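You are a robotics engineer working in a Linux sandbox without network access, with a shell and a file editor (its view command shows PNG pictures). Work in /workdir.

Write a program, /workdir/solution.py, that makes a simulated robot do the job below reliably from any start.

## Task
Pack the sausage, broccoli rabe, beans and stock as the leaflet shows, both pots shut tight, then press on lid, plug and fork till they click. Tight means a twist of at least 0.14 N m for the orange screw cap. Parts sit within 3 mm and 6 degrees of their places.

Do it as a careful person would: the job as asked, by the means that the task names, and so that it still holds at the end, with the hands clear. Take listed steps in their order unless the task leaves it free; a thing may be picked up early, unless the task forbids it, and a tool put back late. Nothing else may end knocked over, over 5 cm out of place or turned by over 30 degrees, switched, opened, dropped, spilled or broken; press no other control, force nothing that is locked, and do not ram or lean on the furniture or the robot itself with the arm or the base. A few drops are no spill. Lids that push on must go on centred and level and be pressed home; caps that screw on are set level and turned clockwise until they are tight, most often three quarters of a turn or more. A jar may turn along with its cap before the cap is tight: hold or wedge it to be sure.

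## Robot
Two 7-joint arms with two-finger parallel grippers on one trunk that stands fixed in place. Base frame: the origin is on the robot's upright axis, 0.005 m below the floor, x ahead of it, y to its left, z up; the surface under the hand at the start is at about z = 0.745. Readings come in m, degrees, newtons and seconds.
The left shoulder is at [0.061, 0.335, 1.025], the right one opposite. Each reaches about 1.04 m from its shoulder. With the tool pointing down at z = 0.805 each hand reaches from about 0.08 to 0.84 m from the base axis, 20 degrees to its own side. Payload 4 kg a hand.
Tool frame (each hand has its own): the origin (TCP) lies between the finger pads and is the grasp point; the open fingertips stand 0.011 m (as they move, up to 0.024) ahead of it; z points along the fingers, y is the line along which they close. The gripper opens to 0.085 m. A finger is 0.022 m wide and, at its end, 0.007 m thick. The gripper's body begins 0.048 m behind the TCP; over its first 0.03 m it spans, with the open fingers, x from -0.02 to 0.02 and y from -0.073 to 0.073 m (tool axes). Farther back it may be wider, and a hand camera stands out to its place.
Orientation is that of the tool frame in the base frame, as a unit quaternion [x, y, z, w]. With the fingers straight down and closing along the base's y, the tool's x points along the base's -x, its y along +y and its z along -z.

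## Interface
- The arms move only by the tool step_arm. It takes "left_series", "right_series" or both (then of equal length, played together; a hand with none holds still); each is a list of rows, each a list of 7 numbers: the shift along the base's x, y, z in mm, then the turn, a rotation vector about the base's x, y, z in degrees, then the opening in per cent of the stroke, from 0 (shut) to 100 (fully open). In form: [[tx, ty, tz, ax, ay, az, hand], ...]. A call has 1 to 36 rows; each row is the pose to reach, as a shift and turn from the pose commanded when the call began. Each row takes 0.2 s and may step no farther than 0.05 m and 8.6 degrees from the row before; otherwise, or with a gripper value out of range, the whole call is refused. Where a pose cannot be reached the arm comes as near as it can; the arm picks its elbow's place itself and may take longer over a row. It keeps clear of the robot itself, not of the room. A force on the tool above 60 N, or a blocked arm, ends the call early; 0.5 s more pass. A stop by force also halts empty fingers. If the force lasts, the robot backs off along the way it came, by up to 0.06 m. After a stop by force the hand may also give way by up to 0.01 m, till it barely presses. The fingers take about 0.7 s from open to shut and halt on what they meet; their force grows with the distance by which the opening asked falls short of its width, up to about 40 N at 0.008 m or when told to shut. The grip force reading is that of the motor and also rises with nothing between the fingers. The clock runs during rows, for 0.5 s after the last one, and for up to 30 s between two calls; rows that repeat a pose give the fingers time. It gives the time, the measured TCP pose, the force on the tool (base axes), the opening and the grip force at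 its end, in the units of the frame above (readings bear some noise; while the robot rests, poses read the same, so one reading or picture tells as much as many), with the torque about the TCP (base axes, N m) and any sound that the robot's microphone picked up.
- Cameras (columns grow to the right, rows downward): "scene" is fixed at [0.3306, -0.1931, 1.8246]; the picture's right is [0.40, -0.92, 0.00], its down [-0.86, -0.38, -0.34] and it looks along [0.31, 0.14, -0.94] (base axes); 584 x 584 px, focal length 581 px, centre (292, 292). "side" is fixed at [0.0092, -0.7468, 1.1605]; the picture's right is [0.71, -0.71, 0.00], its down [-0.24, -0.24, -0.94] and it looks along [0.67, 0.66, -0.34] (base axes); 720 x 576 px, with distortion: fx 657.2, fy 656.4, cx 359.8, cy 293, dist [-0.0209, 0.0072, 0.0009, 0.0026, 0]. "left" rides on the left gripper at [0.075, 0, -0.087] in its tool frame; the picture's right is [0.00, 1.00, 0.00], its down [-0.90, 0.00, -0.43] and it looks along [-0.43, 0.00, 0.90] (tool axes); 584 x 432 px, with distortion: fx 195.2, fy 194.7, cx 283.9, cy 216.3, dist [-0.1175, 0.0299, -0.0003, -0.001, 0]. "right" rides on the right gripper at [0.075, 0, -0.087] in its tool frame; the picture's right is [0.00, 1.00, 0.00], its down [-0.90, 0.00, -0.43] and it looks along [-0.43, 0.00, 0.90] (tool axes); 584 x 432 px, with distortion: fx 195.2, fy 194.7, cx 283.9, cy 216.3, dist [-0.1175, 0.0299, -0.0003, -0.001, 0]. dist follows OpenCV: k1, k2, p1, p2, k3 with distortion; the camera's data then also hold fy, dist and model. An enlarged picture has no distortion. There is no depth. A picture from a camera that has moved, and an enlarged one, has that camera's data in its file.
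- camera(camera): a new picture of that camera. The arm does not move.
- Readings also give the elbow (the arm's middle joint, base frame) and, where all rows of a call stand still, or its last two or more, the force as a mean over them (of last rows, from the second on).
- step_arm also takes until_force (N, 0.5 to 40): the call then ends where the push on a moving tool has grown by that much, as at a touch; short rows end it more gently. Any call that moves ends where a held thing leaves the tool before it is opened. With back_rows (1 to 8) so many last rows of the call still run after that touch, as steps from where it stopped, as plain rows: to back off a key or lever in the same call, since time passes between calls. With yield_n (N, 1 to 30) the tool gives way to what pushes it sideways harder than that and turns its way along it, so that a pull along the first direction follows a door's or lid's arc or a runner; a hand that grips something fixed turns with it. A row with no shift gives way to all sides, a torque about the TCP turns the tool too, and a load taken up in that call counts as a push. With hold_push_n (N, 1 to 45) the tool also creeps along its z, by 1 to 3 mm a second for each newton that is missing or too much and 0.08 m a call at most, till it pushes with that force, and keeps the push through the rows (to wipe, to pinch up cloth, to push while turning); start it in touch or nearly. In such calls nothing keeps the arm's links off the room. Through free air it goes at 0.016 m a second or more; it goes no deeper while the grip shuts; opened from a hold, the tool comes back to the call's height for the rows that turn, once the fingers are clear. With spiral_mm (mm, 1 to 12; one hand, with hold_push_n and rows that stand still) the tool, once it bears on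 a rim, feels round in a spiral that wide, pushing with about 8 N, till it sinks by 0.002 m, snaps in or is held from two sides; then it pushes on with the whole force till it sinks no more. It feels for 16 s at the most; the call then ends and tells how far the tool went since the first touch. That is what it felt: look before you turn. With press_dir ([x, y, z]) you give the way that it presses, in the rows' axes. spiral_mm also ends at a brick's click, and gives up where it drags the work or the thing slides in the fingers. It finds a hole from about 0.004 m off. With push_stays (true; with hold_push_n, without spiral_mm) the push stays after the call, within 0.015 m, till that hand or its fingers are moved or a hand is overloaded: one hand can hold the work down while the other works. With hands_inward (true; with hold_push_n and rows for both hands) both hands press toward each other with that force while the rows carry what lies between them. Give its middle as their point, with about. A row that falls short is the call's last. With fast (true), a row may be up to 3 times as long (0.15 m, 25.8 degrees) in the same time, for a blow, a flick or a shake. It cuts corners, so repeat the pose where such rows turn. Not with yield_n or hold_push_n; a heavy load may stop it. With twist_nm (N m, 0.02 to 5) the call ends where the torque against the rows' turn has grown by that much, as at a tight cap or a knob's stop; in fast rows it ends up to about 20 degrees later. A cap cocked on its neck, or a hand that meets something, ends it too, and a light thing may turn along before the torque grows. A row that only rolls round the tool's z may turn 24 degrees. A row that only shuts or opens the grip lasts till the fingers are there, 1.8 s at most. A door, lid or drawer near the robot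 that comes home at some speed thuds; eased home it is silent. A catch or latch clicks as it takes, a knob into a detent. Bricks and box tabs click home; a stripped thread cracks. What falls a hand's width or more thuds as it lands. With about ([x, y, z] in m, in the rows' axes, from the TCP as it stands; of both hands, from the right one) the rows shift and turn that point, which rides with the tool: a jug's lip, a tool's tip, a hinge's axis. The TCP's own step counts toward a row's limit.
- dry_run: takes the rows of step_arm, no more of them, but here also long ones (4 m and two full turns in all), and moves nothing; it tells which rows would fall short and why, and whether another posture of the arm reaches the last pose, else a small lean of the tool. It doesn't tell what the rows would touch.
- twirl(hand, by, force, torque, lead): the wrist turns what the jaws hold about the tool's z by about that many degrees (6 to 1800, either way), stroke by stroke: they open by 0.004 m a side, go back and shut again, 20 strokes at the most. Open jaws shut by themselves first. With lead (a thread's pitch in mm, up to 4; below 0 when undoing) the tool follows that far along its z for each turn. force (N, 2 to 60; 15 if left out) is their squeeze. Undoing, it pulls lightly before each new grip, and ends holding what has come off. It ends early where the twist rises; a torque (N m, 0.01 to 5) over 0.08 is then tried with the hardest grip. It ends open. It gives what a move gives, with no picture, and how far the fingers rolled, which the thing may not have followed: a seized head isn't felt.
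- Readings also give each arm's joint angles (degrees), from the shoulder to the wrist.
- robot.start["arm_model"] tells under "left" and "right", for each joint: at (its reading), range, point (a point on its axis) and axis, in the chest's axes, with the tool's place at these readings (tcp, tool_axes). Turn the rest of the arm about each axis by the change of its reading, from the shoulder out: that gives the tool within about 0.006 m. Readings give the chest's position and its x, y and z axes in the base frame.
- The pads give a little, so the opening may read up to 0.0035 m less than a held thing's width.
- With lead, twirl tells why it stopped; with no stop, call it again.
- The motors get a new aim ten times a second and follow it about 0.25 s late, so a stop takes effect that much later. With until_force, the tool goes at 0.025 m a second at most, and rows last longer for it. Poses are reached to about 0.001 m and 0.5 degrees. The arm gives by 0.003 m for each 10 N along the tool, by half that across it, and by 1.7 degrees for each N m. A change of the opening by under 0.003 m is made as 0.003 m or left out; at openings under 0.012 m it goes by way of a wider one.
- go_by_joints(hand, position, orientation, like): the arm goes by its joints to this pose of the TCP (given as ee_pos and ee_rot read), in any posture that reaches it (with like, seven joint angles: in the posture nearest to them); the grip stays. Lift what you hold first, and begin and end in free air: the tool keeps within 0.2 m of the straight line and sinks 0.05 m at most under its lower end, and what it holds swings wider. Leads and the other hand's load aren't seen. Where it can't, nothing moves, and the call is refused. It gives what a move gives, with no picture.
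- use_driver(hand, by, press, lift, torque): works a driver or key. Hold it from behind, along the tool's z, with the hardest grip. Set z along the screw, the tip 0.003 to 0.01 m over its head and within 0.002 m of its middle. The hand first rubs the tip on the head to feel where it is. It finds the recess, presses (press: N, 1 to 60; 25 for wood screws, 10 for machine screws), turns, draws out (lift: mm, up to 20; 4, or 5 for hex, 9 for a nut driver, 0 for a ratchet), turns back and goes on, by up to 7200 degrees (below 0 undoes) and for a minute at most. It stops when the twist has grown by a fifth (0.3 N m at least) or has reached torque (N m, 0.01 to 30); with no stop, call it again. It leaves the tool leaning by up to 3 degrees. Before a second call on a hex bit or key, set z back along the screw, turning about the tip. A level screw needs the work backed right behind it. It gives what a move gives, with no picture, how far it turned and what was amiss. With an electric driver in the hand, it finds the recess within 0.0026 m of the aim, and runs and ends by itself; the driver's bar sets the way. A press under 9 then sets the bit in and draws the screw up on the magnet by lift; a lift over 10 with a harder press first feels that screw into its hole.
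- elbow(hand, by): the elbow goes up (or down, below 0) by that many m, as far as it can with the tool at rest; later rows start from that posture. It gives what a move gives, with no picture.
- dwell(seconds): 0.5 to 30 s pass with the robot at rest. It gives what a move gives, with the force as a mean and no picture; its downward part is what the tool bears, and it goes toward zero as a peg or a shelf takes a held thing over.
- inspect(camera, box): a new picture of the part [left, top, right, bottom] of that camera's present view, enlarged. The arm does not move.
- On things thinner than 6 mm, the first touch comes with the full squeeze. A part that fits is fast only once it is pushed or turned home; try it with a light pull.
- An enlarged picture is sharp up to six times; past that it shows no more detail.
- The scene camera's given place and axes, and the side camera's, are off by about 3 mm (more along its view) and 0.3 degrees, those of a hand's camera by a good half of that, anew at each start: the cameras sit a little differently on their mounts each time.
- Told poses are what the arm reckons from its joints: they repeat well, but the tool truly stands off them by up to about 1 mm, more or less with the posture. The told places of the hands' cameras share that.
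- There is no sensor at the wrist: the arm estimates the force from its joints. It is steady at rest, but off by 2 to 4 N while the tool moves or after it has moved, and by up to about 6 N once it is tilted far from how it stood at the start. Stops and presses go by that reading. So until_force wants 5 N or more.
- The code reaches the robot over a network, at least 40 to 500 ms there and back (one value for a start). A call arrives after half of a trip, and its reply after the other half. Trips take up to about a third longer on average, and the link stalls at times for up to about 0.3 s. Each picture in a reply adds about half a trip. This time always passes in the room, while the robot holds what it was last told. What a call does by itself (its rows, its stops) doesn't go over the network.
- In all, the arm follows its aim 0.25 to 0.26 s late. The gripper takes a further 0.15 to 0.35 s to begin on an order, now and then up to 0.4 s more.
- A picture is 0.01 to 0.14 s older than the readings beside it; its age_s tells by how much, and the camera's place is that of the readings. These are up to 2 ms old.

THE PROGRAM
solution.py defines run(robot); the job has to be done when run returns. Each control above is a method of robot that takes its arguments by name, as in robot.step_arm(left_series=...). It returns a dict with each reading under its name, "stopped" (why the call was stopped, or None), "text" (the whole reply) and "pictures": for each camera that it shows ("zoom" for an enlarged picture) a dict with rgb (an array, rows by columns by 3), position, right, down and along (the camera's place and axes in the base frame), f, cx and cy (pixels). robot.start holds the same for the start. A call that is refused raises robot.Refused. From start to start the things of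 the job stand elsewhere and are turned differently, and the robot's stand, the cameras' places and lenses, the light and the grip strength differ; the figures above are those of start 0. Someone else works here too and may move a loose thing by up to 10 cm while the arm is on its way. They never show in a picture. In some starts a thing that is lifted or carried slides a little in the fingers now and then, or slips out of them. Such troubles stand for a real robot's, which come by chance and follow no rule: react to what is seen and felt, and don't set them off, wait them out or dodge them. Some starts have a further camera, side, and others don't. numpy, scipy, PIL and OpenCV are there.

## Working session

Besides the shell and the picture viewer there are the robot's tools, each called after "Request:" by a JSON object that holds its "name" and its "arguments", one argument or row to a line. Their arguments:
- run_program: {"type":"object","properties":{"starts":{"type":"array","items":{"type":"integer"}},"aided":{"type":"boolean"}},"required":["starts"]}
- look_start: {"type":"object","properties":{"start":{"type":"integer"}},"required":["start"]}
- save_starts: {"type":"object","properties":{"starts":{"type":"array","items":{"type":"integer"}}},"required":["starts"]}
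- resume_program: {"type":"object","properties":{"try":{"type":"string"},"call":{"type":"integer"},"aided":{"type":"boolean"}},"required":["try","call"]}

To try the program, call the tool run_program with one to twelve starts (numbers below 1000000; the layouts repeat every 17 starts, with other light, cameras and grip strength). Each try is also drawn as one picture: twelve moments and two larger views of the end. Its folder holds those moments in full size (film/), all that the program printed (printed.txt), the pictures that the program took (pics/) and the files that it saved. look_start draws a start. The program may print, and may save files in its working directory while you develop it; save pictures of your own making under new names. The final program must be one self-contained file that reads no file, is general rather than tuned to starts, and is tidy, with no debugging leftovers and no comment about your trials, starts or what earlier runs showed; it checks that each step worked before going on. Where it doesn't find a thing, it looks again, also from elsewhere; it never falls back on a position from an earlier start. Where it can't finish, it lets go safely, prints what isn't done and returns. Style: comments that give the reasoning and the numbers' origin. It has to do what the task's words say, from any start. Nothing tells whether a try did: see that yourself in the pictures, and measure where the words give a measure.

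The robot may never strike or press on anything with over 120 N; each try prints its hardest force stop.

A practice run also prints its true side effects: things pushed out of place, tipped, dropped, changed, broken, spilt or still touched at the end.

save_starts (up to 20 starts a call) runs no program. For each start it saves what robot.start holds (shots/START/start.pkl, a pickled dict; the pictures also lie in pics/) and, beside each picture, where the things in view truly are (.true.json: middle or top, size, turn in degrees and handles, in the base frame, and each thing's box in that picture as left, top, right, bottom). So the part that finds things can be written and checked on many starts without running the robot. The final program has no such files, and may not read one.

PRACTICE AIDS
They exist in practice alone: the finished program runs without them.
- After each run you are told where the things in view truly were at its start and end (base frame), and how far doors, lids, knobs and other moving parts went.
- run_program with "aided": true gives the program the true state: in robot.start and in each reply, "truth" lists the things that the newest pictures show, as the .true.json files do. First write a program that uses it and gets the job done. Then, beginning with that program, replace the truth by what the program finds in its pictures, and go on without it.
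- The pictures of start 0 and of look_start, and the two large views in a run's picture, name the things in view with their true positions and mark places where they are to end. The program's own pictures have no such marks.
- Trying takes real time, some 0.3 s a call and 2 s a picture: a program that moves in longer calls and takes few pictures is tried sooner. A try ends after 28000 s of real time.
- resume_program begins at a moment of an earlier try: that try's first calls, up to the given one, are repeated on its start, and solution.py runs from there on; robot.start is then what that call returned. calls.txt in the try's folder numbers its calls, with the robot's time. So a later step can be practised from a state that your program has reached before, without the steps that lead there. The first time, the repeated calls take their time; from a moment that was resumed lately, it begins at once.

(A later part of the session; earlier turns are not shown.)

```bash
cd /workdir; wc -l src/*; cat src/70_job.py
```

```text
   133 src/10_geometry.py
   313 src/20_parts.py
   249 src/30_arm.py
   147 src/40_view.py
   314 src/50_fit.py
   511 src/60_bench.py
   713 src/70_job.py
  2380 total
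# ------------------------------------------------------------------------------------- the job

class Job:
    def __init__(self, robot):
        self.robot = robot
        self.arms = [Arm(robot, side) for side in ("left", "right")]
        self.eyes = {arm: Camera(robot, arm.side, arm) for arm in self.arms}
        self.scene = Camera(robot, "scene")
        self.bench = Bench()
        self.calibrated = []
        self.load = None            # (arm, thing) while a thing is held
        self.in_hand = None         # that thing's pose in the tool's axes
        self.flaws = {}             # for each place, what is amiss with the part in it

    # ---- moving about

    def travel(self, arm, goal):
        """Brings the hand to the goal, over all things and round the leaflet."""
        points = hand_points(round(arm.opening))[::3]
        if self.load and self.load[0] is arm:
            points = np.vstack([points, apply(self.in_hand, self.load[1].kind.shell)])
        below = max(pose[2, 3] - apply(pose, points)[:, 2].min() for pose in (arm.aim, goal))
        leaflets = self.bench.all(LEAFLET)
        for inward in (0, 60, 120, 200):
            poses = arm.route(goal, self.bench.top + 12 + below, inward)
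            rooms = [self.bench.clearance(apply(pose, points), leaflets) for pose in poses]
            if min(rooms) >= min(15, rooms[0] - 2, rooms[-1] - 2):
                break
        if not arm.follow(poses) and arm.reading["stopped"]:
            raise Setback(f"the {arm.side} arm was stopped: {arm.reading['stopped']}")
        arm.raise_elbow()
        if norm(between(arm.aim, goal)) > 1 and not arm.line(goal):
            raise Setback(f"the {arm.side} arm falls short")

    def park(self, arms):
        for arm in arms:
            if norm(between(arm.aim, arm.home)) > 20:
                self.travel(arm, arm.home)
                arm.unwind()

    def go(self, arm, goal):
        self.park([other for other in self.arms if other is not arm])
        way = between(arm.aim, goal)
        if norm(way[:2]) > 15 or norm(way[3:]) > 12:
            self.travel(arm, goal)
        elif norm(way) > 0.2:
            arm.line(goal)

    def stand_over(self, arm, point, height, back=0.0, aside=0.0):
        """Has the hand's camera, which is pitched by 25 degrees, look down on a point."""
        azimuth, radius = arm.polar(shift(*point))[:2]
        poses = [arm.from_polar(azimuth + np.degrees(aside / radius), radius - back,
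                                point[2] + height, 0, pitch, 0) for pitch in (-25, -10, 10, -40, -50)]
        self.go(arm, next((pose for pose in poses if arm.reaches(pose)),
                          arm.within_reach(poses[-1 if radius > 500 else 2])))

    def look_down(self, arm, point, height):
        self.stand_over(arm, point, height)
        return self.eyes[arm].look(rings((1.5 * height, point[2]), at=point))

    # ---- seeing

    def look_at(self, arm, kind, pose, margin=8):
        view = self.eyes[arm].look(apply(pose, kind.points), margin)
        view.screens = self.bench.screens(kind)
        return view

    def calibrate(self, arm):
        """Finds how a hand camera truly sits, which is some mm off the told place: its shift
        from the finger pads, seen against the box's pale floor, its tilt from the level rim."""
        if arm in self.calibrated:
            return
        camera, box = self.eyes[arm], self.bench.box
        arm.jaws(60)
        wide = self.look_down(arm, box.pose[:3, 3], 125)
        camera.balance(wide)
        tool = camera.stood
        pads = Kind("pads", [Edge(DARK, [
            apply(shift(z=tip_ahead(arm.gap) - 15.2) @ turn(x=90),
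                  slab(PAD_HALF, 15, 3.5, side * arm.gap / 2, side * (arm.gap / 2 + PAD_THICK)))
            for side in (-1, 1)])], [])
        close = camera.look(apply(tool, pads.points), 8)
        close.covered[:] = 0
        pose = box.pose
        for _ in range(3):
            seen, pad_support = fit([close], pads, tool, (5, 5, 5, 0.01, 0.01, 0.2))
            wide.place(tool @ inv(seen) @ wide.pose)
            pose, support = hunt(wide, BOX, levelled(pose), (15, 15, 15, 0.3, 0.3, 5))
            wide.place(moved(tool, np.r_[0, 0, 0, -lean(pose[:3, 2])]) @ inv(tool) @ wide.pose)
            close.place(wide.pose)
        if support < CLEAR or pad_support < SURE:
            raise self.bench.lose(box, "does not show clearly")
        camera.error = inv(tool) @ wide.pose @ inv(camera.mount)
        box.pose = facing(wide, BOX, levelled(pose), FLAT, 4)[0]
        self.calibrated.append(arm)
        self.bench.level += (box.pose[2, 3] - self.bench.level) / len(self.calibrated)

    def overlook(self):
        """The scene picture with the arms out of the way."""
        self.park(self.arms)
        view = self.scene.look()
        self.scene.balance(view)
        view.keep_to_table(self.bench.level)
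        return view

    def enlarge(self, kind, pose):
        return self.scene.look(apply(pose, kind.points), 25)

    def survey(self):
        """Finds all that is not packed yet in the scene picture. What is found is masked out,
        so the plainest things come first. The box's walls hide what lies in it."""
        bench = self.bench
        view = bench.overview = self.overlook()
        self.find_box(view, self.enlarge)
        bench.things = [thing for thing in bench.things
                        if thing.kind in (BOX, RACK, LEAFLET) or bench.in_box(thing)
                        or thing.examined and not thing.odd
                        or likeness(view, thing.kind, thing.pose) > 0.3]
        bench.mask(view)
        for kind in (LEAFLET, LID, DIVIDER, BOARD, POT_LID, CAP, PLUG, BUNDLE, SAUSAGE, STOCK,
                     BEANS, FORK, RING):
            count = (bench.wanted(kind) if kind in HOLDS else 1) - len(bench.all(kind))
            for thing in self.spot(view, kind, count) if count > 0 else []:
                bench.add(thing, view.eye)
                view.cover(thing.kind, thing.pose)

    def spot(self, view, kind, count):
        """So many things of a kind, as the scene picture shows them."""
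        def closer(kind, pose):
            return bench.mask(self.enlarge(kind, pose))

        bench = self.bench
        middle = np.array([600, 0, bench.level])
        if kind is LEAFLET:
            box = bench.box.pose
            behind = box[:3, 1] * np.sign(box[0, 1])
            return seek(view, [kind], box[:3, 3] + 170 * behind, 200,
                        angles=list(heading(behind) + np.arange(-48, 49, 6)))
        if kind is DIVIDER and count == 2:
            for rack in seek(view, [FULL_RACK], middle, 750, least=0.45, closer=closer):
                rack.kind, rack.home = RACK, rack.pose
                bench.things = [thing for thing in bench.things if thing.kind is not RACK] + [rack]
                return [Thing(kind, rack.pose @ slot) for slot in IN_RACK]
        spare = sum(ghost.kind in postures(kind) for ghost in bench.ghosts) // 2
        found = seek(view, postures(kind), middle, 750, count + spare, closer=closer)
        return [thing for thing in found if not bench.haunted(thing)][:count]

    def find_box(self, view, closer=None):
        """Seeks the box anew, as far as someone may have moved it; once it is shut, its lid.
        It keeps its sense of which end is which, as the contents hide the marks."""
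        box = self.bench.box
        kind, on_box = self.bench.box_sign()
        for seen in seek(view, [kind], (box.pose @ on_box)[:3, 3], 140, least=0.45, closer=closer):
            pose = seen.pose @ inv(on_box) @ turn(z=180 * (seen.pose[:3, 0] @ box.pose[:3, 0] < 0))
            if norm(between(box.pose, pose) * [1, 1, 0, 0, 0, 2]) > 10:
                self.bench.move_box(pose)
            return True
        return False

    def peek(self, kind, x, y, radius=250):
        """Whether a hand camera finds another thing of this kind round a spot."""
        arm, bench = nearest(self.arms, shift(x, y)), self.bench
        view = self.look_down(arm, (x, y, bench.level), 210)
        if arm not in self.calibrated:
            self.eyes[arm].balance(view)
        view.keep_to_table(bench.level)
        for rise in (0, 50):        # it may have come to lie across the box
            for thing in seek(bench.mask(view), postures(kind), (x, y, bench.level + rise), radius,
                              least=0.4):
                if not bench.haunted(thing):
                    thing.odd = True
                    bench.things.append(thing)
                    return True
        return False

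    def sweep(self, kind):
        """Looks all over the table with the hand cameras, a second time from other stands."""
        if not any(self.peek(kind, x + off, y + off) for off in (0, -70)
                   for y in (0, -300, 300, -600, 600) for x in (400, 700)):
            raise Defeat(f"the {kind.name} is nowhere to be seen")

    def search(self, kind):
        """Looks for a missing part: first in the box, where it would be in the others' way,
        and all over the table once no other of its kind is left."""
        if not self.peek(kind, *self.bench.box.pose[:2, 3], 190) and not self.bench.all(kind):
            self.survey()
            if not self.bench.all(kind):
                self.sweep(kind)

    def measure_box(self, arm):
        """Measures the box from where the hand is, so that the arm's own error drops out."""
        box = self.bench.box
        kind, on_box = self.bench.box_sign()
        view = self.look_at(arm, kind, box.pose @ on_box)
        if self.load:
            view.cover(self.load[1].kind, self.eyes[arm].stood @ self.in_hand)
        for lid in self.bench.all(LID):     # the rim shows through it, at half the contrast
            if self.bench.in_box(lid) or self.load == (arm, lid):
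                kind, view.contrast = BOX, 0.45
        pose, support = hunt(view, kind, box.pose @ on_box, FLAT)
        if support > SURE and kind is LID and self.load and self.load[1].kind is PLUG:
            vent = fit([self.look_at(arm, VENT_RING, pose)], VENT_RING, pose, (4, 4, *[0.01] * 4), 4)
            pose = vent[0] if vent[1] > CLEAR else pose
        if support > SURE:
            self.bench.move_box(levelled(pose) @ inv(on_box))
        return support > SURE

    def examine(self, thing):
        """Finds how a thing lies that has fallen or showed poorly. In one picture a raised and
        tipped thing looks much like a flat one, so it is looked at from two sides."""
        arm, bench, views = nearest(self.arms, thing.pose), self.bench, []
        arm.jaws(STROKE)
        for aside in (-50, 50):
            self.stand_over(arm, thing.pose[:3, 3], 110 + np.ptp(thing.kind.points) / 5, 45, aside)
            views.append(self.look_at(arm, thing.kind, thing.pose, 50))
        if bench.in_box(thing) and thing.kind is not LID:
            self.measure_box(arm)
        for rack in bench.all(RACK):        # it may have been pushed
            if apart(rack.pose, thing.pose) < 120:
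                view = bench.mask(self.look_at(arm, RACK, rack.pose, 50))
                seen = seek(view, [RACK], rack.pose[:3, 3], 60, least=0.45)
                rack.pose = seen[0].pose if seen else rack.pose
        bench.recognise(views, thing)

    def measure(self, arm, thing):
        """Measures a loose thing from above it. Gives the picture and the doubt that is left.
        Its size tells its height to some 3 mm; known ground tells it better."""
        kind = thing.kind
        if thing.examined:
            doubt = np.r_[4, 4, 1.2, np.maximum(kind.tips, 0.05), 4]
        elif kind is DIVIDER:       # its rack or its slots hold it so
            doubt = FLAT
        else:
            doubt = np.r_[12, 12, 15, np.maximum(np.multiply(kind.tips, 8), 0.05), 20]
        view = self.look_at(arm, kind, thing.pose, 14)
        pose, support = fit([view], kind, thing.pose, doubt, 4) if thing.examined else surest(
            facing(view, kind, thing.pose, doubt, span) for span in (8, 16))
        thing.odd = not credible([view], kind, pose, support, 0.25 if thing.examined else 0.7)
        if thing.odd and likeness(view, kind, pose) < 0.1:
            raise self.bench.lose(thing, "is not where it was seen")
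        thing.pose = pose
        if not thing.examined:
            thing.odd |= kind is BUNDLE and norm(lean(bundle_axis([view], apply(pose, [0, 0, 14])))) > 11
            if self.bench.settle([view], thing, support):
                doubt = FLAT
        return view, doubt

    def measure_load(self):
        """Measures how the held thing sits in the fingers; it may have slid, most likely
        straight down. The jaws leave it free only along their pads and about the line between
        them. As they vouch that it is there, a faint outline will do."""
        arm, thing = self.load
        view = self.look_at(arm, thing.kind, arm.pose @ self.in_hand)
        tool = self.eyes[arm].stood
        pivot = 0.05 if thing.kind is BUNDLE else 1.2
        pose, support = fit([view], thing.kind, tool @ self.in_hand, (1, 0.4, 3, 0.3, pivot, 0.7), 8)
        if support < CLEAR:
            wider = fit([view], thing.kind, tool @ self.in_hand, (4, 1, 8, 1, 6 * pivot, 3), 16)
            if wider[1] > support + 0.25:
                pose, support = wider
        if support < 0.3 or not arm.holds():
            raise Setback(f"the {thing.kind.name} does not sit in the fingers")
        self.in_hand = inv(tool) @ pose

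    def check(self, arm, thing, place):
        """Measures a part that was left in its place, and the box, which may have been nudged.
        The box lid hides the box."""
        if thing.kind is not LID:
            self.measure_box(arm)
        goal = self.bench.box.pose @ place.pose
        view = self.look_at(arm, thing.kind, goal, 10)
        doubt = (6, 6, 3, 3, 3, 6) if place.push or place.kind is CAP else (6, 6, 0.7, 0.1, 0.1, 6)
        if place.kind is DIVIDER:       # the walls hide its ends, and leave them no play
            doubt = (0.3, *doubt[1:])
        for doubt, span in ((doubt, 8), ((12, 12, 8, 0.1, 10, 15), 16)):
            thing.pose, support = fit([view], thing.kind, goal, doubt, span)
            if support > SURE:
                return
        if not thing.clicked:
            raise self.bench.lose(thing, "does not show in its place")

    # ---- handling

    def pick(self, thing, plan, replan):
        """Takes the thing. Gives the plan as made anew after a close look, or None if that look
        calls for another move altogether."""
        arm, kind, bench = plan.arm, thing.kind, self.bench
        arm.jaws(plan.grip.hold.width + 24)
        self.go(arm, arm.within_reach(shift(z=HOVER) @ plan.take @ plan.grip.pose))
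        first, doubt = self.measure(arm, thing)
< truncated lines 299-421 >
...n(self, thing, gap=0, sweep=0, sink=3):
        """An arm and its poses, through a clockwise turn of up to the sweep, that have its
        fingertips on top of a thing. It leans as little as its reach allows."""
        along = HOLDS[FORK][0].shifts[0] if thing.kind is FORK else 0
        top = shift(*apply(thing.pose, [along, 0, thing.kind.height]))
        others, ways = self.bench.others(thing), []
        for arm, pitch in itertools.product(self.arms, (0, -10, -20, -30, -40)):
            poses = np.array([top @ turn(z=arm.polar(top)[0] + twist) @ turn(y=pitch) @ DOWN
                              @ shift(PAD_HALF if pitch else 0, 0, -tip_ahead(gap))
                              for twist in range(140, -141, -7)])
            free = [ok and self.bench.room(shift(z=-sink) @ pose, gap, others) > 0.5
                    for ok, pose in zip(arm.reaches(poses, 20), poses)]
            for first in np.flatnonzero(free):
                run = poses[first:first + [*free[first:first + sweep // 7 + 1], 0].index(0)]
                swing = arm.twist(run[len(run) // 2]) - (0 if sweep else arm.twist(arm.aim))
                if len(run) > sweep // 25:
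                    ways.append((abs(pitch) - len(run) + abs(swing) / 60
                                 + 5 * (apart(arm.aim, top) > 100), arm, run))
        if not ways:
            raise Setback(f"the fingertips can't get on top of the {thing.kind.name}")
        return min(ways, key=lambda way: way[0])[1:]

    def touch(self, arm, pose):
        """Brings the fingertips down on a top; gives how much higher it is than the pose."""
        if arm.lower(shift(z=-12) @ pose, 17):
            raise Setback("the fingertips found nothing to press on")
        return arm.pose[2, 3] - pose[2, 3]

    def press_home(self, arm, pose, thing):
        """Presses on top of a part with the shut fingers, harder each time, till it clicks.
        Push fits take up to 45 N, more than a part can be pushed by its sides."""
        arm.jaws(0)
        self.go(arm, shift(z=12) @ pose)
        clicks = arm.clicks
        for force in (32, 44, 54, 58):
            self.touch(arm, pose)
            arm.press(force)
            arm.rise(3)
            if arm.clicks > clicks:
                break
        proud = self.touch(arm, pose)
        arm.rise(HOVER)
        arm.jaws(60)
        if arm.clicks == clicks and thing.kind is FORK and not thing.corrections:
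            thing.kind = INVERTED[FORK]     # it looks the same so, but its clips don't take it
        if arm.clicks == clicks and (proud > 1.2 or thing.kind.upright):
            thing.odd = thing.jammed = True
            raise Setback(f"the {thing.kind.name} has not clicked")

    def tighten(self, arm, poses):
        """Screws the cap down with the fingertips on its top: beside it there is no room to go
        round. Their push also holds the pot on the box's floor, by 0.006 N m for each newton,
        so 42 N let the cap be tightened to well over 0.14 N m before the pot turns along.
        The thread is 450 degrees long; a light push does for most of it. True if the cap has
        sunk, as it does by over 3 mm when it runs on its thread, and the twist was felt."""
        def stroke(force, poses, **guard):
            heights.append(heights[-1] + self.touch(arm, shift(z=heights[-1]) @ poses[0]))
            # Over 33 mm from its aim, the arm takes itself for blocked.
            push = between(arm.aim, arm.loaded(force))[:3]
            pushed = shift(*push * min(1, 33 / norm(push))) @ shift(z=heights[-1]) @ poses
            lifted = shift(z=heights[-1] + 6) @ poses
            arm.line(pushed[0], step=8)
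            felt = not arm.follow(pushed[1:], **guard) and "torque grew" in arm.reading["text"]
            arm.line(shift(z=lifted[0, 2, 3] - arm.pose[2, 3]) @ arm.pose, step=10, rest=0)
            back = lifted[np.abs(arm.twist(lifted) - arm.twist(arm.aim)).argmin()::-1]
            arm.line(back[0], rest=0)
            arm.follow(back)
            return felt

        heights = [3.0]
        arm.jaws(ON_CAP)
        self.go(arm, shift(z=11) @ poses[0])
        for _ in np.arange(CAP_START, 445, 7 * (len(poses) - 1)):
            stroke(12, poses)
        felt = any(stroke(42, poses, twist_nm=TIGHT) for _ in range(3))
        stroke(42, poses[:8])       # the twist is read roughly, so go on till the pot turns along
        arm.rise(HOVER)
        arm.jaws(60)
        return felt and (heights[1] - heights[-1] > 2 or heights[-1] < 1)

    def fill(self, thing, plan, place):
        """Puts one part in its place and looks how it sits."""
        bench, arms, goal = self.bench, [plan.arm], self.bench.box.pose @ place.pose
        plan = self.pick(thing, plan, lambda: bench.plan_hand_over(self.arms, thing, goal)
                         if thing.kind.upright else bench.plan(arms, thing, goal, True, 0))
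        if not plan:
            return
        if plan.then:
            self.hand_over(plan)
            plan = plan.then
        leave = self.line_up(inv(goal) @ plan.leave, place)
        arm, clicks = plan.arm, plan.arm.clicks
        self.seat(leave, place)
        if thing.kind is CAP:       # start the thread while the jaws keep the cap level
            arm.follow([shift(z=-2) @ arm.aim @ self.in_hand @ turn(z=-angle) @ inv(self.in_hand)
                        for angle in np.linspace(0, CAP_START, 8)])
        self.let_go()
        thing.clicked = place.push > 0 and arm.clicks > clicks
        self.check(arm, thing, place)

    def put_aside(self, thing, plan):
        """Brings a part to a free spot, and stands it up if the plan says so."""
        arms, goal, kind = [plan.arm], plan.goal, thing.kind
        if plan := self.pick(thing, plan, lambda: self.bench.plan(arms, thing, goal, False, 0)):
            self.set_down(plan.leave)
            thing.pose, thing.odd = goal, bool(kind.upright)
            if tilt(goal) > 45:
                thing.kind, thing.pose = kind.upright, goal @ kind.rest

    def drag(self, thing, way=None):
        """Draws a part along with the fingertips on its top; with no way given, into the open.
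        They hold better than its ground does, so 2.5 N will do; more would take the box along."""
        arm, (tool,) = self.fingertips_on(thing, sink=-2)
        way = self.bench.way_out(self.arms, thing, arm, tool) if way is None else way
        thing.odd = True
        if way is None:
            raise Setback(f"no grip gets the {thing.kind.name} to its place")
        self.go(arm, arm.within_reach(shift(z=HOVER) @ tool))
        arm.jaws(0)
        soft = (thing.kind.upright or thing.kind) in FOOD
        arm.lower(shift(z=-np.clip(thing.corrections - 1, 0, 3) if soft else -10) @ tool, 14)
        arm.line(arm.loaded(2.5))
        start = arm.pose
        arm.line(shift(*way) @ arm.aim, step=5, until_force=15.0)
        thing.pose = shift(*between(start, arm.pose)[:2]) @ thing.pose
        arm.rise(HOVER)

    def fasten(self, thing, place):
        """Screws or presses home a part that sits in its place, and ticks the place off."""
        if thing.kind is CAP or place.push and not thing.clicked:
            thing.pose = levelled(thing.pose)
            thing.pose[2, 3] = (self.bench.box.pose @ place.pose)[2, 3]     # touch tells the rest
            arm, poses = self.fingertips_on(thing, *(ON_CAP, 150) * (thing.kind is CAP))
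            if apart(arm.aim, poses[0]) > 100:      # a hand that was away looks first
                self.go(arm, arm.within_reach(shift(z=HOVER) @ poses[len(poses) // 2]))
                return self.check(arm, thing, place)
            if thing.kind is CAP:
                if not self.tighten(arm, poses):
                    self.flaws[place] = "may not be tight"
            else:
                self.press_home(arm, poses[0], thing)
        self.bench.things.remove(thing)
        self.bench.packed.append(place)

    def slide_box(self, goal):
        """Slides the box along the table by a wall, or by the handle once it is shut."""
        bench = self.bench
        on_box = bench.box_sign()[1]
        plan = bench.plan_slide(self.arms, goal)
        if not plan:
            raise Setback("the box can't be slid")
        arm, hold, grip = plan.arm, plan.grip.hold, on_box @ plan.grip.pose
        arm.jaws(hold.free + 8)
        self.go(arm, shift(z=HOVER) @ bench.box.pose @ grip)
        if not self.measure_box(arm):
            raise Setback("the box is not where it was seen")
        tool = bench.box.pose @ grip
        self.go(arm, shift(z=HOVER) @ tool)
        if not arm.lower(tool, 0):
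            raise Setback("something is in the way of the fingers at the box")
        arm.jaws(hold.squeeze)
        way = between(bench.box.pose, goal)
        arm.follow([moved(bench.box.pose, way * share) @ grip
                    for share in np.linspace(0, 1, 20)], until_force=15.0)
        bench.move_box(levelled(arm.pose @ inv(grip)))
        arm.jaws(hold.free)
        arm.rise(HOVER)
        if not self.measure_box(arm):
            raise Setback("the box is not where it was slid to")

    # ---- the whole

    def recover(self):
        """After a setback: a load goes back to where it was taken, and the hands go up."""
        if self.load:
            arm, thing = self.load
            arm.rise(max(self.bench.top + 12 - (arm.aim @ self.in_hand)[2, 3], 0))
            try:
                self.measure_load()
            except Setback:
                if not arm.holds():     # it has fallen, most likely not far
                    self.load = None
                    self.bench.things.remove(thing)
                    arm.jaws(STROKE)
                    self.peek(thing.kind, *arm.aim[:2, 3], 130)
            if self.load:
                self.set_down(self.bench.refuge(arm, thing, Grip(arm.hold, inv(self.in_hand))))
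        for arm in self.arms:
            if (short := self.bench.top + 40 - arm.aim[2, 3]) > 0:
                arm.jaws(max(arm.opening, arm.gap + 4) if arm.opening < arm.gap - 1 else arm.opening)
                arm.rise(short)

    def persist(self, action, tries):
        """Repeats an action till it reports that it is done, with a fresh look after a setback."""
        failed = False
        while True:
            try:
                if failed:
                    self.recover()
                    if self.bench.overview:
                        self.bench.upset = True
                        self.survey()
                failed = False
                if action():
                    return
            except (Setback, self.robot.Refused, *NO_FIT) as trouble:
                print("Setback:", trouble)
                failed, tries = True, tries - 1
            tries -= 0.2        # a round that gets nowhere must not go on for ever either
            if tries <= 0:
                raise Defeat("too many setbacks")

    def prepare(self):
        """Finds the box, calibrates all cameras on it, and finds the rest."""
        bench = self.bench
        bench.things = self.spot(self.overlook(), BOX, 1)
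        if not bench.things:
            self.sweep(BOX)
        for arm in sorted(self.arms, key=lambda arm: arm.polar(bench.box.pose)[1]):
            self.calibrate(arm)
        self.park(self.arms)
        seen, support = hunt(self.enlarge(BOX, bench.box.pose), BOX, bench.box.pose, FLAT)
        if support > SURE:
            self.scene.error = shift(*between(seen, bench.box.pose)[:3]) @ self.scene.error
        self.survey()
        return True

    def advance(self, step):
        """One move toward filling the places of a step; true once all are filled. Taking a part
        out of the box again is delicate, so after some tries it stays, and is reported."""
        bench = self.bench
        places = [place for place in step if place not in bench.packed]
        if not places:
            return True
        for kind in dict.fromkeys(place.kind for place in places):
            if len(bench.all(kind)) < bench.wanted(kind):
                self.search(kind)
            for thing in bench.all(kind):
                if thing.odd:
                    self.examine(thing)
        for place in places:
            for thing in filter(bench.in_box, bench.all(place.kind)):
                misfit = 0 if thing.clicked else bench.misfit(thing, place)
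                if misfit < NEAR_ENOUGH + 0.1 * min(thing.corrections, 3) ** 2 and not thing.jammed:
                    self.flaws[place] = "sits a little off its place" if misfit > 1 else None
                    self.fasten(thing, place)
                    return False
                if thing.kind is BUNDLE and misfit < 3 and tilt(thing.pose) < 3:
                    thing.corrections += 1      # there is no room to take it again
                    self.drag(thing, between(thing.pose, bench.box.pose @ place.pose)[:2])
                    return False
        thing, plan, place = bench.choose(self.arms, places)
        thing.corrections += bench.in_box(thing) or not plan
        if ((not plan or step is STEPS[1]) and bench.box.corrections < 3
                and (goal := bench.handier(self.arms)) is not None):
            bench.box.home = bench.box.pose if bench.box.home is None else bench.box.home
            bench.box.corrections += 1
            self.slide_box(goal)
        elif not plan and not thing.examined:
            self.examine(thing)
        elif not plan and thing.corrections > 6:
            raise Defeat(f"the {thing.kind.name} is stuck")
        elif not plan:
            self.drag(thing)
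        elif place:
            self.fill(thing, plan, place)
        elif any(apart(arm.aim, arm.home) > 20 for arm in self.arms):
            self.survey()           # a free spot is chosen from a fresh picture only
        else:
            self.put_aside(thing, plan)
        return False

    def put_box_back(self):
        box = self.bench.box
        if box.home is not None:
            off = between(box.home, box.pose)
            excess = max(norm(off[:2]) / STRAY, abs(off[5]) / 26)
            if excess > 1:
                self.slide_box(moved(box.home, off * 0.8 / excess))
                return False
        self.park(self.arms)
        return True

    def run(self):
        try:
            self.persist(self.prepare, 3)
            for step in STEPS:
                self.persist(lambda: self.advance(step), 5 + 3 * len(step))
            self.persist(self.put_box_back, 3)
        except Defeat as reason:
            with contextlib.suppress(Setback, self.robot.Refused, *NO_FIT):
                self.recover()
                self.park(self.arms)
            left = [place.kind.name for place in PLACES if place not in self.bench.packed]
            print(f"Not done ({reason}):", ", ".join(left) or "sliding the box back")
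        for place in filter(self.flaws.get, PLACES):
            print(f"Not done: a {place.kind.name} {self.flaws[place]}")


def run(robot):
    Job(robot).run()
```

```bash
cd /workdir; sed -n 288,425p src/70_job.py
```

```text
        arm.jaws(plan.grip.hold.width + 24)
        self.go(arm, arm.within_reach(shift(z=HOVER) @ plan.take @ plan.grip.pose))
        first, doubt = self.measure(arm, thing)
        thing.pose[2, 3] = max(thing.pose[2, 3], bench.level)
        plan = not thing.odd and replan()
        if not plan or plan.arm is not arm:
            return None
        tool, stance, hold = plan.take @ plan.grip.pose, inv(thing.pose) @ plan.take, plan.grip.hold
        arm.jaws(max((min(hold.free + more, STROKE) for more in (20, 12, 6, 2)),
                     key=lambda gap: min(bench.room(tool, gap, bench.others(thing)), 2)))
        self.go(arm, shift(z=HOVER) @ tool)
        thing.odd = True        # should anything go wrong from here on
        if not arm.lower(shift(z=4) @ tool, 0):
            raise Setback(f"something is in the way of the fingers at the {kind.name}")
        # A last look: someone may just have moved it, and two pictures tell its height.
        second = self.look_at(arm, kind, thing.pose)
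        if (fit([second], kind, thing.pose, doubt, 4)[1] < SURE - 0.15
                and likeness(second, kind, thing.pose) < 0.75 * likeness(first, kind, thing.pose)):
            raise bench.lose(thing, "has been moved")
        thing.pose = fit([first, second], kind, thing.pose, doubt, 4)[0]
        thing.pose[2, 3] = max(thing.pose[2, 3], bench.level)
        if hold.feel:       # the fingertips come down as the jaws shut
            arm.jaws(hold.free + 2)
        arm.lower(shift(z=-hold.feel) @ thing.pose @ stance @ plan.grip.pose, 3 + hold.feel)
        if not arm.grip(hold):
            raise Setback(f"the jaws missed the {kind.name}")
        thing.pose, thing.examined, thing.jammed = thing.pose @ stance, False, False
        self.load, self.in_hand = (arm, thing), inv(arm.aim) @ thing.pose
        if not bench.wanted(LID) and not bench.in_box(thing):      # out from under the lid's rim
            lid = [other for other in bench.others(thing) if other.kind is LID]
            shell = apply(shift(z=RIM - 4) @ thing.pose, kind.shell)
            aside = max([(0, 0, 2), *rings((10, 2), count=8)],
                        key=lambda aside: min(bench.clearance(shell + aside, lid), 6))
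            if any(aside[:2]):
                arm.line(shift(*aside) @ arm.aim)
        return plan

    def let_go(self):
        (arm, thing), self.load = self.load, None
        thing.pose, thing.odd = arm.pose @ self.in_hand, False
        arm.jaws(arm.hold.free)
        arm.rise(HOVER)

    def hover(self, leave):
        """Carries the load to above where it is to be left, clear of the box and all in it."""
        arm = self.load[0]
        lift = max(self.bench.top + 12 - leave[2, 3], 45 if self.load[1].kind is LID else 25)
        self.go(arm, arm.within_reach(shift(z=lift) @ leave @ inv(self.in_hand)))

    def set_down(self, leave):
        arm = self.load[0]
        self.hover(leave)
        arm.lower(shift(z=-1) @ leave @ inv(self.in_hand), 10)
        self.let_go()

    def hand_over(self, plan):
        """Passes the load to the other hand, which looks at it first."""
        (giver, thing), taker, grip = self.load, plan.then.arm, plan.then.grip
        part = thing.kind.upright
        self.go(giver, plan.leave @ inv(self.in_hand))
        taker.jaws(grip.hold.free + 8)
        self.travel(taker, plan.then.take @ grip.pose @ shift(z=-HOVER))
        view = self.eyes[taker].look(apply(plan.then.take, part.points), 8)
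        pose, support = fit([view], part, plan.then.take, (3, 3, 3, 5, 5, 5), 8)
        taker.line((pose if support > 0.3 else plan.then.take) @ grip.pose, step=5, until_force=8.0)
        held = giver.holds() and taker.grip(grip.hold)
        free = giver if held else taker
        free.jaws(max(free.opening, free.gap + 8))
        free.line(free.aim @ shift(z=-HOVER))
        if held:
            thing.kind, thing.pose = part, levelled(thing.pose)
            self.load, self.in_hand = (taker, thing), inv(grip.pose)
        self.park([free])
        if not held:
            raise Setback(f"the other hand missed the {part.name}")

    def line_up(self, stance, place):
        """Measures box and load from above the place; gives the pose in which to leave it."""
        (arm, thing), bench = self.load, self.bench
        for _ in range(3):
            self.hover(bench.box.pose @ place.pose @ stance)
            self.measure_load()
            before = arm.aim
            if not self.measure_box(arm):
                arm.rise(110)
                if not (self.find_box(self.eyes[arm].look()) or self.find_box(self.scene.look())):
                    break
            goal = bench.box.pose @ place.pose
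            way = bench.stance(arm, thing.kind, Grip(arm.hold, inv(self.in_hand)), goal,
                               bench.others(thing), True, 0)
            stance = inv(goal) @ way[1] if way else stance
            change = between(before, goal @ stance @ inv(self.in_hand))
            if before is arm.aim and norm(change[:2]) < 25 and norm(change[3:]) < 12:
                return goal @ stance
        raise Setback("the box is not where it was seen")

    def seat(self, leave, place):
        """Lowers the load into its place. Where it lands on an edge instead, it is lifted a
        little and tried again close by: the seats leave only about 1 mm of play. Heights are good
        to about 1 mm, so one that is too great still counts if another try ended higher yet."""
        arm, thing = self.load
        clicks, soft, highest = arm.clicks, thing.kind in FOOD, 0
        # A divider that is two thirds down its slots drops the rest, however it has slid.
        proud = 15 if thing.kind is DIVIDER else place.proud
        tries = np.vstack([np.zeros((2, 3)), rings((1.1, 0), count=6), rings((2.2, 0), count=6)])
        for aside in tries[:3 if soft else None]:
            tool = shift(*aside) @ leave @ inv(self.in_hand)
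            arm.line(arm.within_reach(shift(z=arm.aim[2, 3] - tool[2, 3]) @ tool), rest=0)
            arm.lower(shift(z=0.5 if soft else -3) @ tool, 5 if soft else 14)
            if thing.kind is LID and arm.pose[2, 3] - tool[2, 3] > proud:
                arm.wiggle()        # forced off the rim, it would jolt the food out of place
            if place.push and arm.clicks == clicks:
                arm.push(place.push)
            if not arm.holds():
                break
            height = arm.pose[2, 3] - tool[2, 3]
            highest = max(highest, height)
            if arm.clicks > clicks or height < np.clip(highest - 1.5, proud, proud + 0.7):
                arm.line(shift(z=max(arm.pose[2, 3] - arm.aim[2, 3], 0)) @ arm.aim, rest=0)
                return
            arm.rise(4)
            if not aside.any():
                self.measure_load()
        raise Setback(f"the {thing.kind.name} does not go into its place")

    def fingertips_on(self, thing, gap=0, sweep=0, sink=3):
        """An arm and its poses, through a clockwise turn of up to the sweep, that have its
        fingertips on top of a thing. It leans as little as its reach allows."""
        along = HOLDS[FORK][0].shifts[0] if thing.kind is FORK else 0
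        top = shift(*apply(thing.pose, [along, 0, thing.kind.height]))
        others, ways = self.bench.others(thing), []
        for arm, pitch in itertools.product(self.arms, (0, -10, -20, -30, -40)):
            poses = np.array([top @ turn(z=arm.polar(top)[0] + twist) @ turn(y=pitch) @ DOWN
                              @ shift(PAD_HALF if pitch else 0, 0, -tip_ahead(gap))
                              for twist in range(140, -141, -7)])
            free = [ok and self.bench.room(shift(z=-sink) @ pose, gap, others) > 0.5
                    for ok, pose in zip(arm.reaches(poses, 20), poses)]
            for first in np.flatnonzero(free):
```

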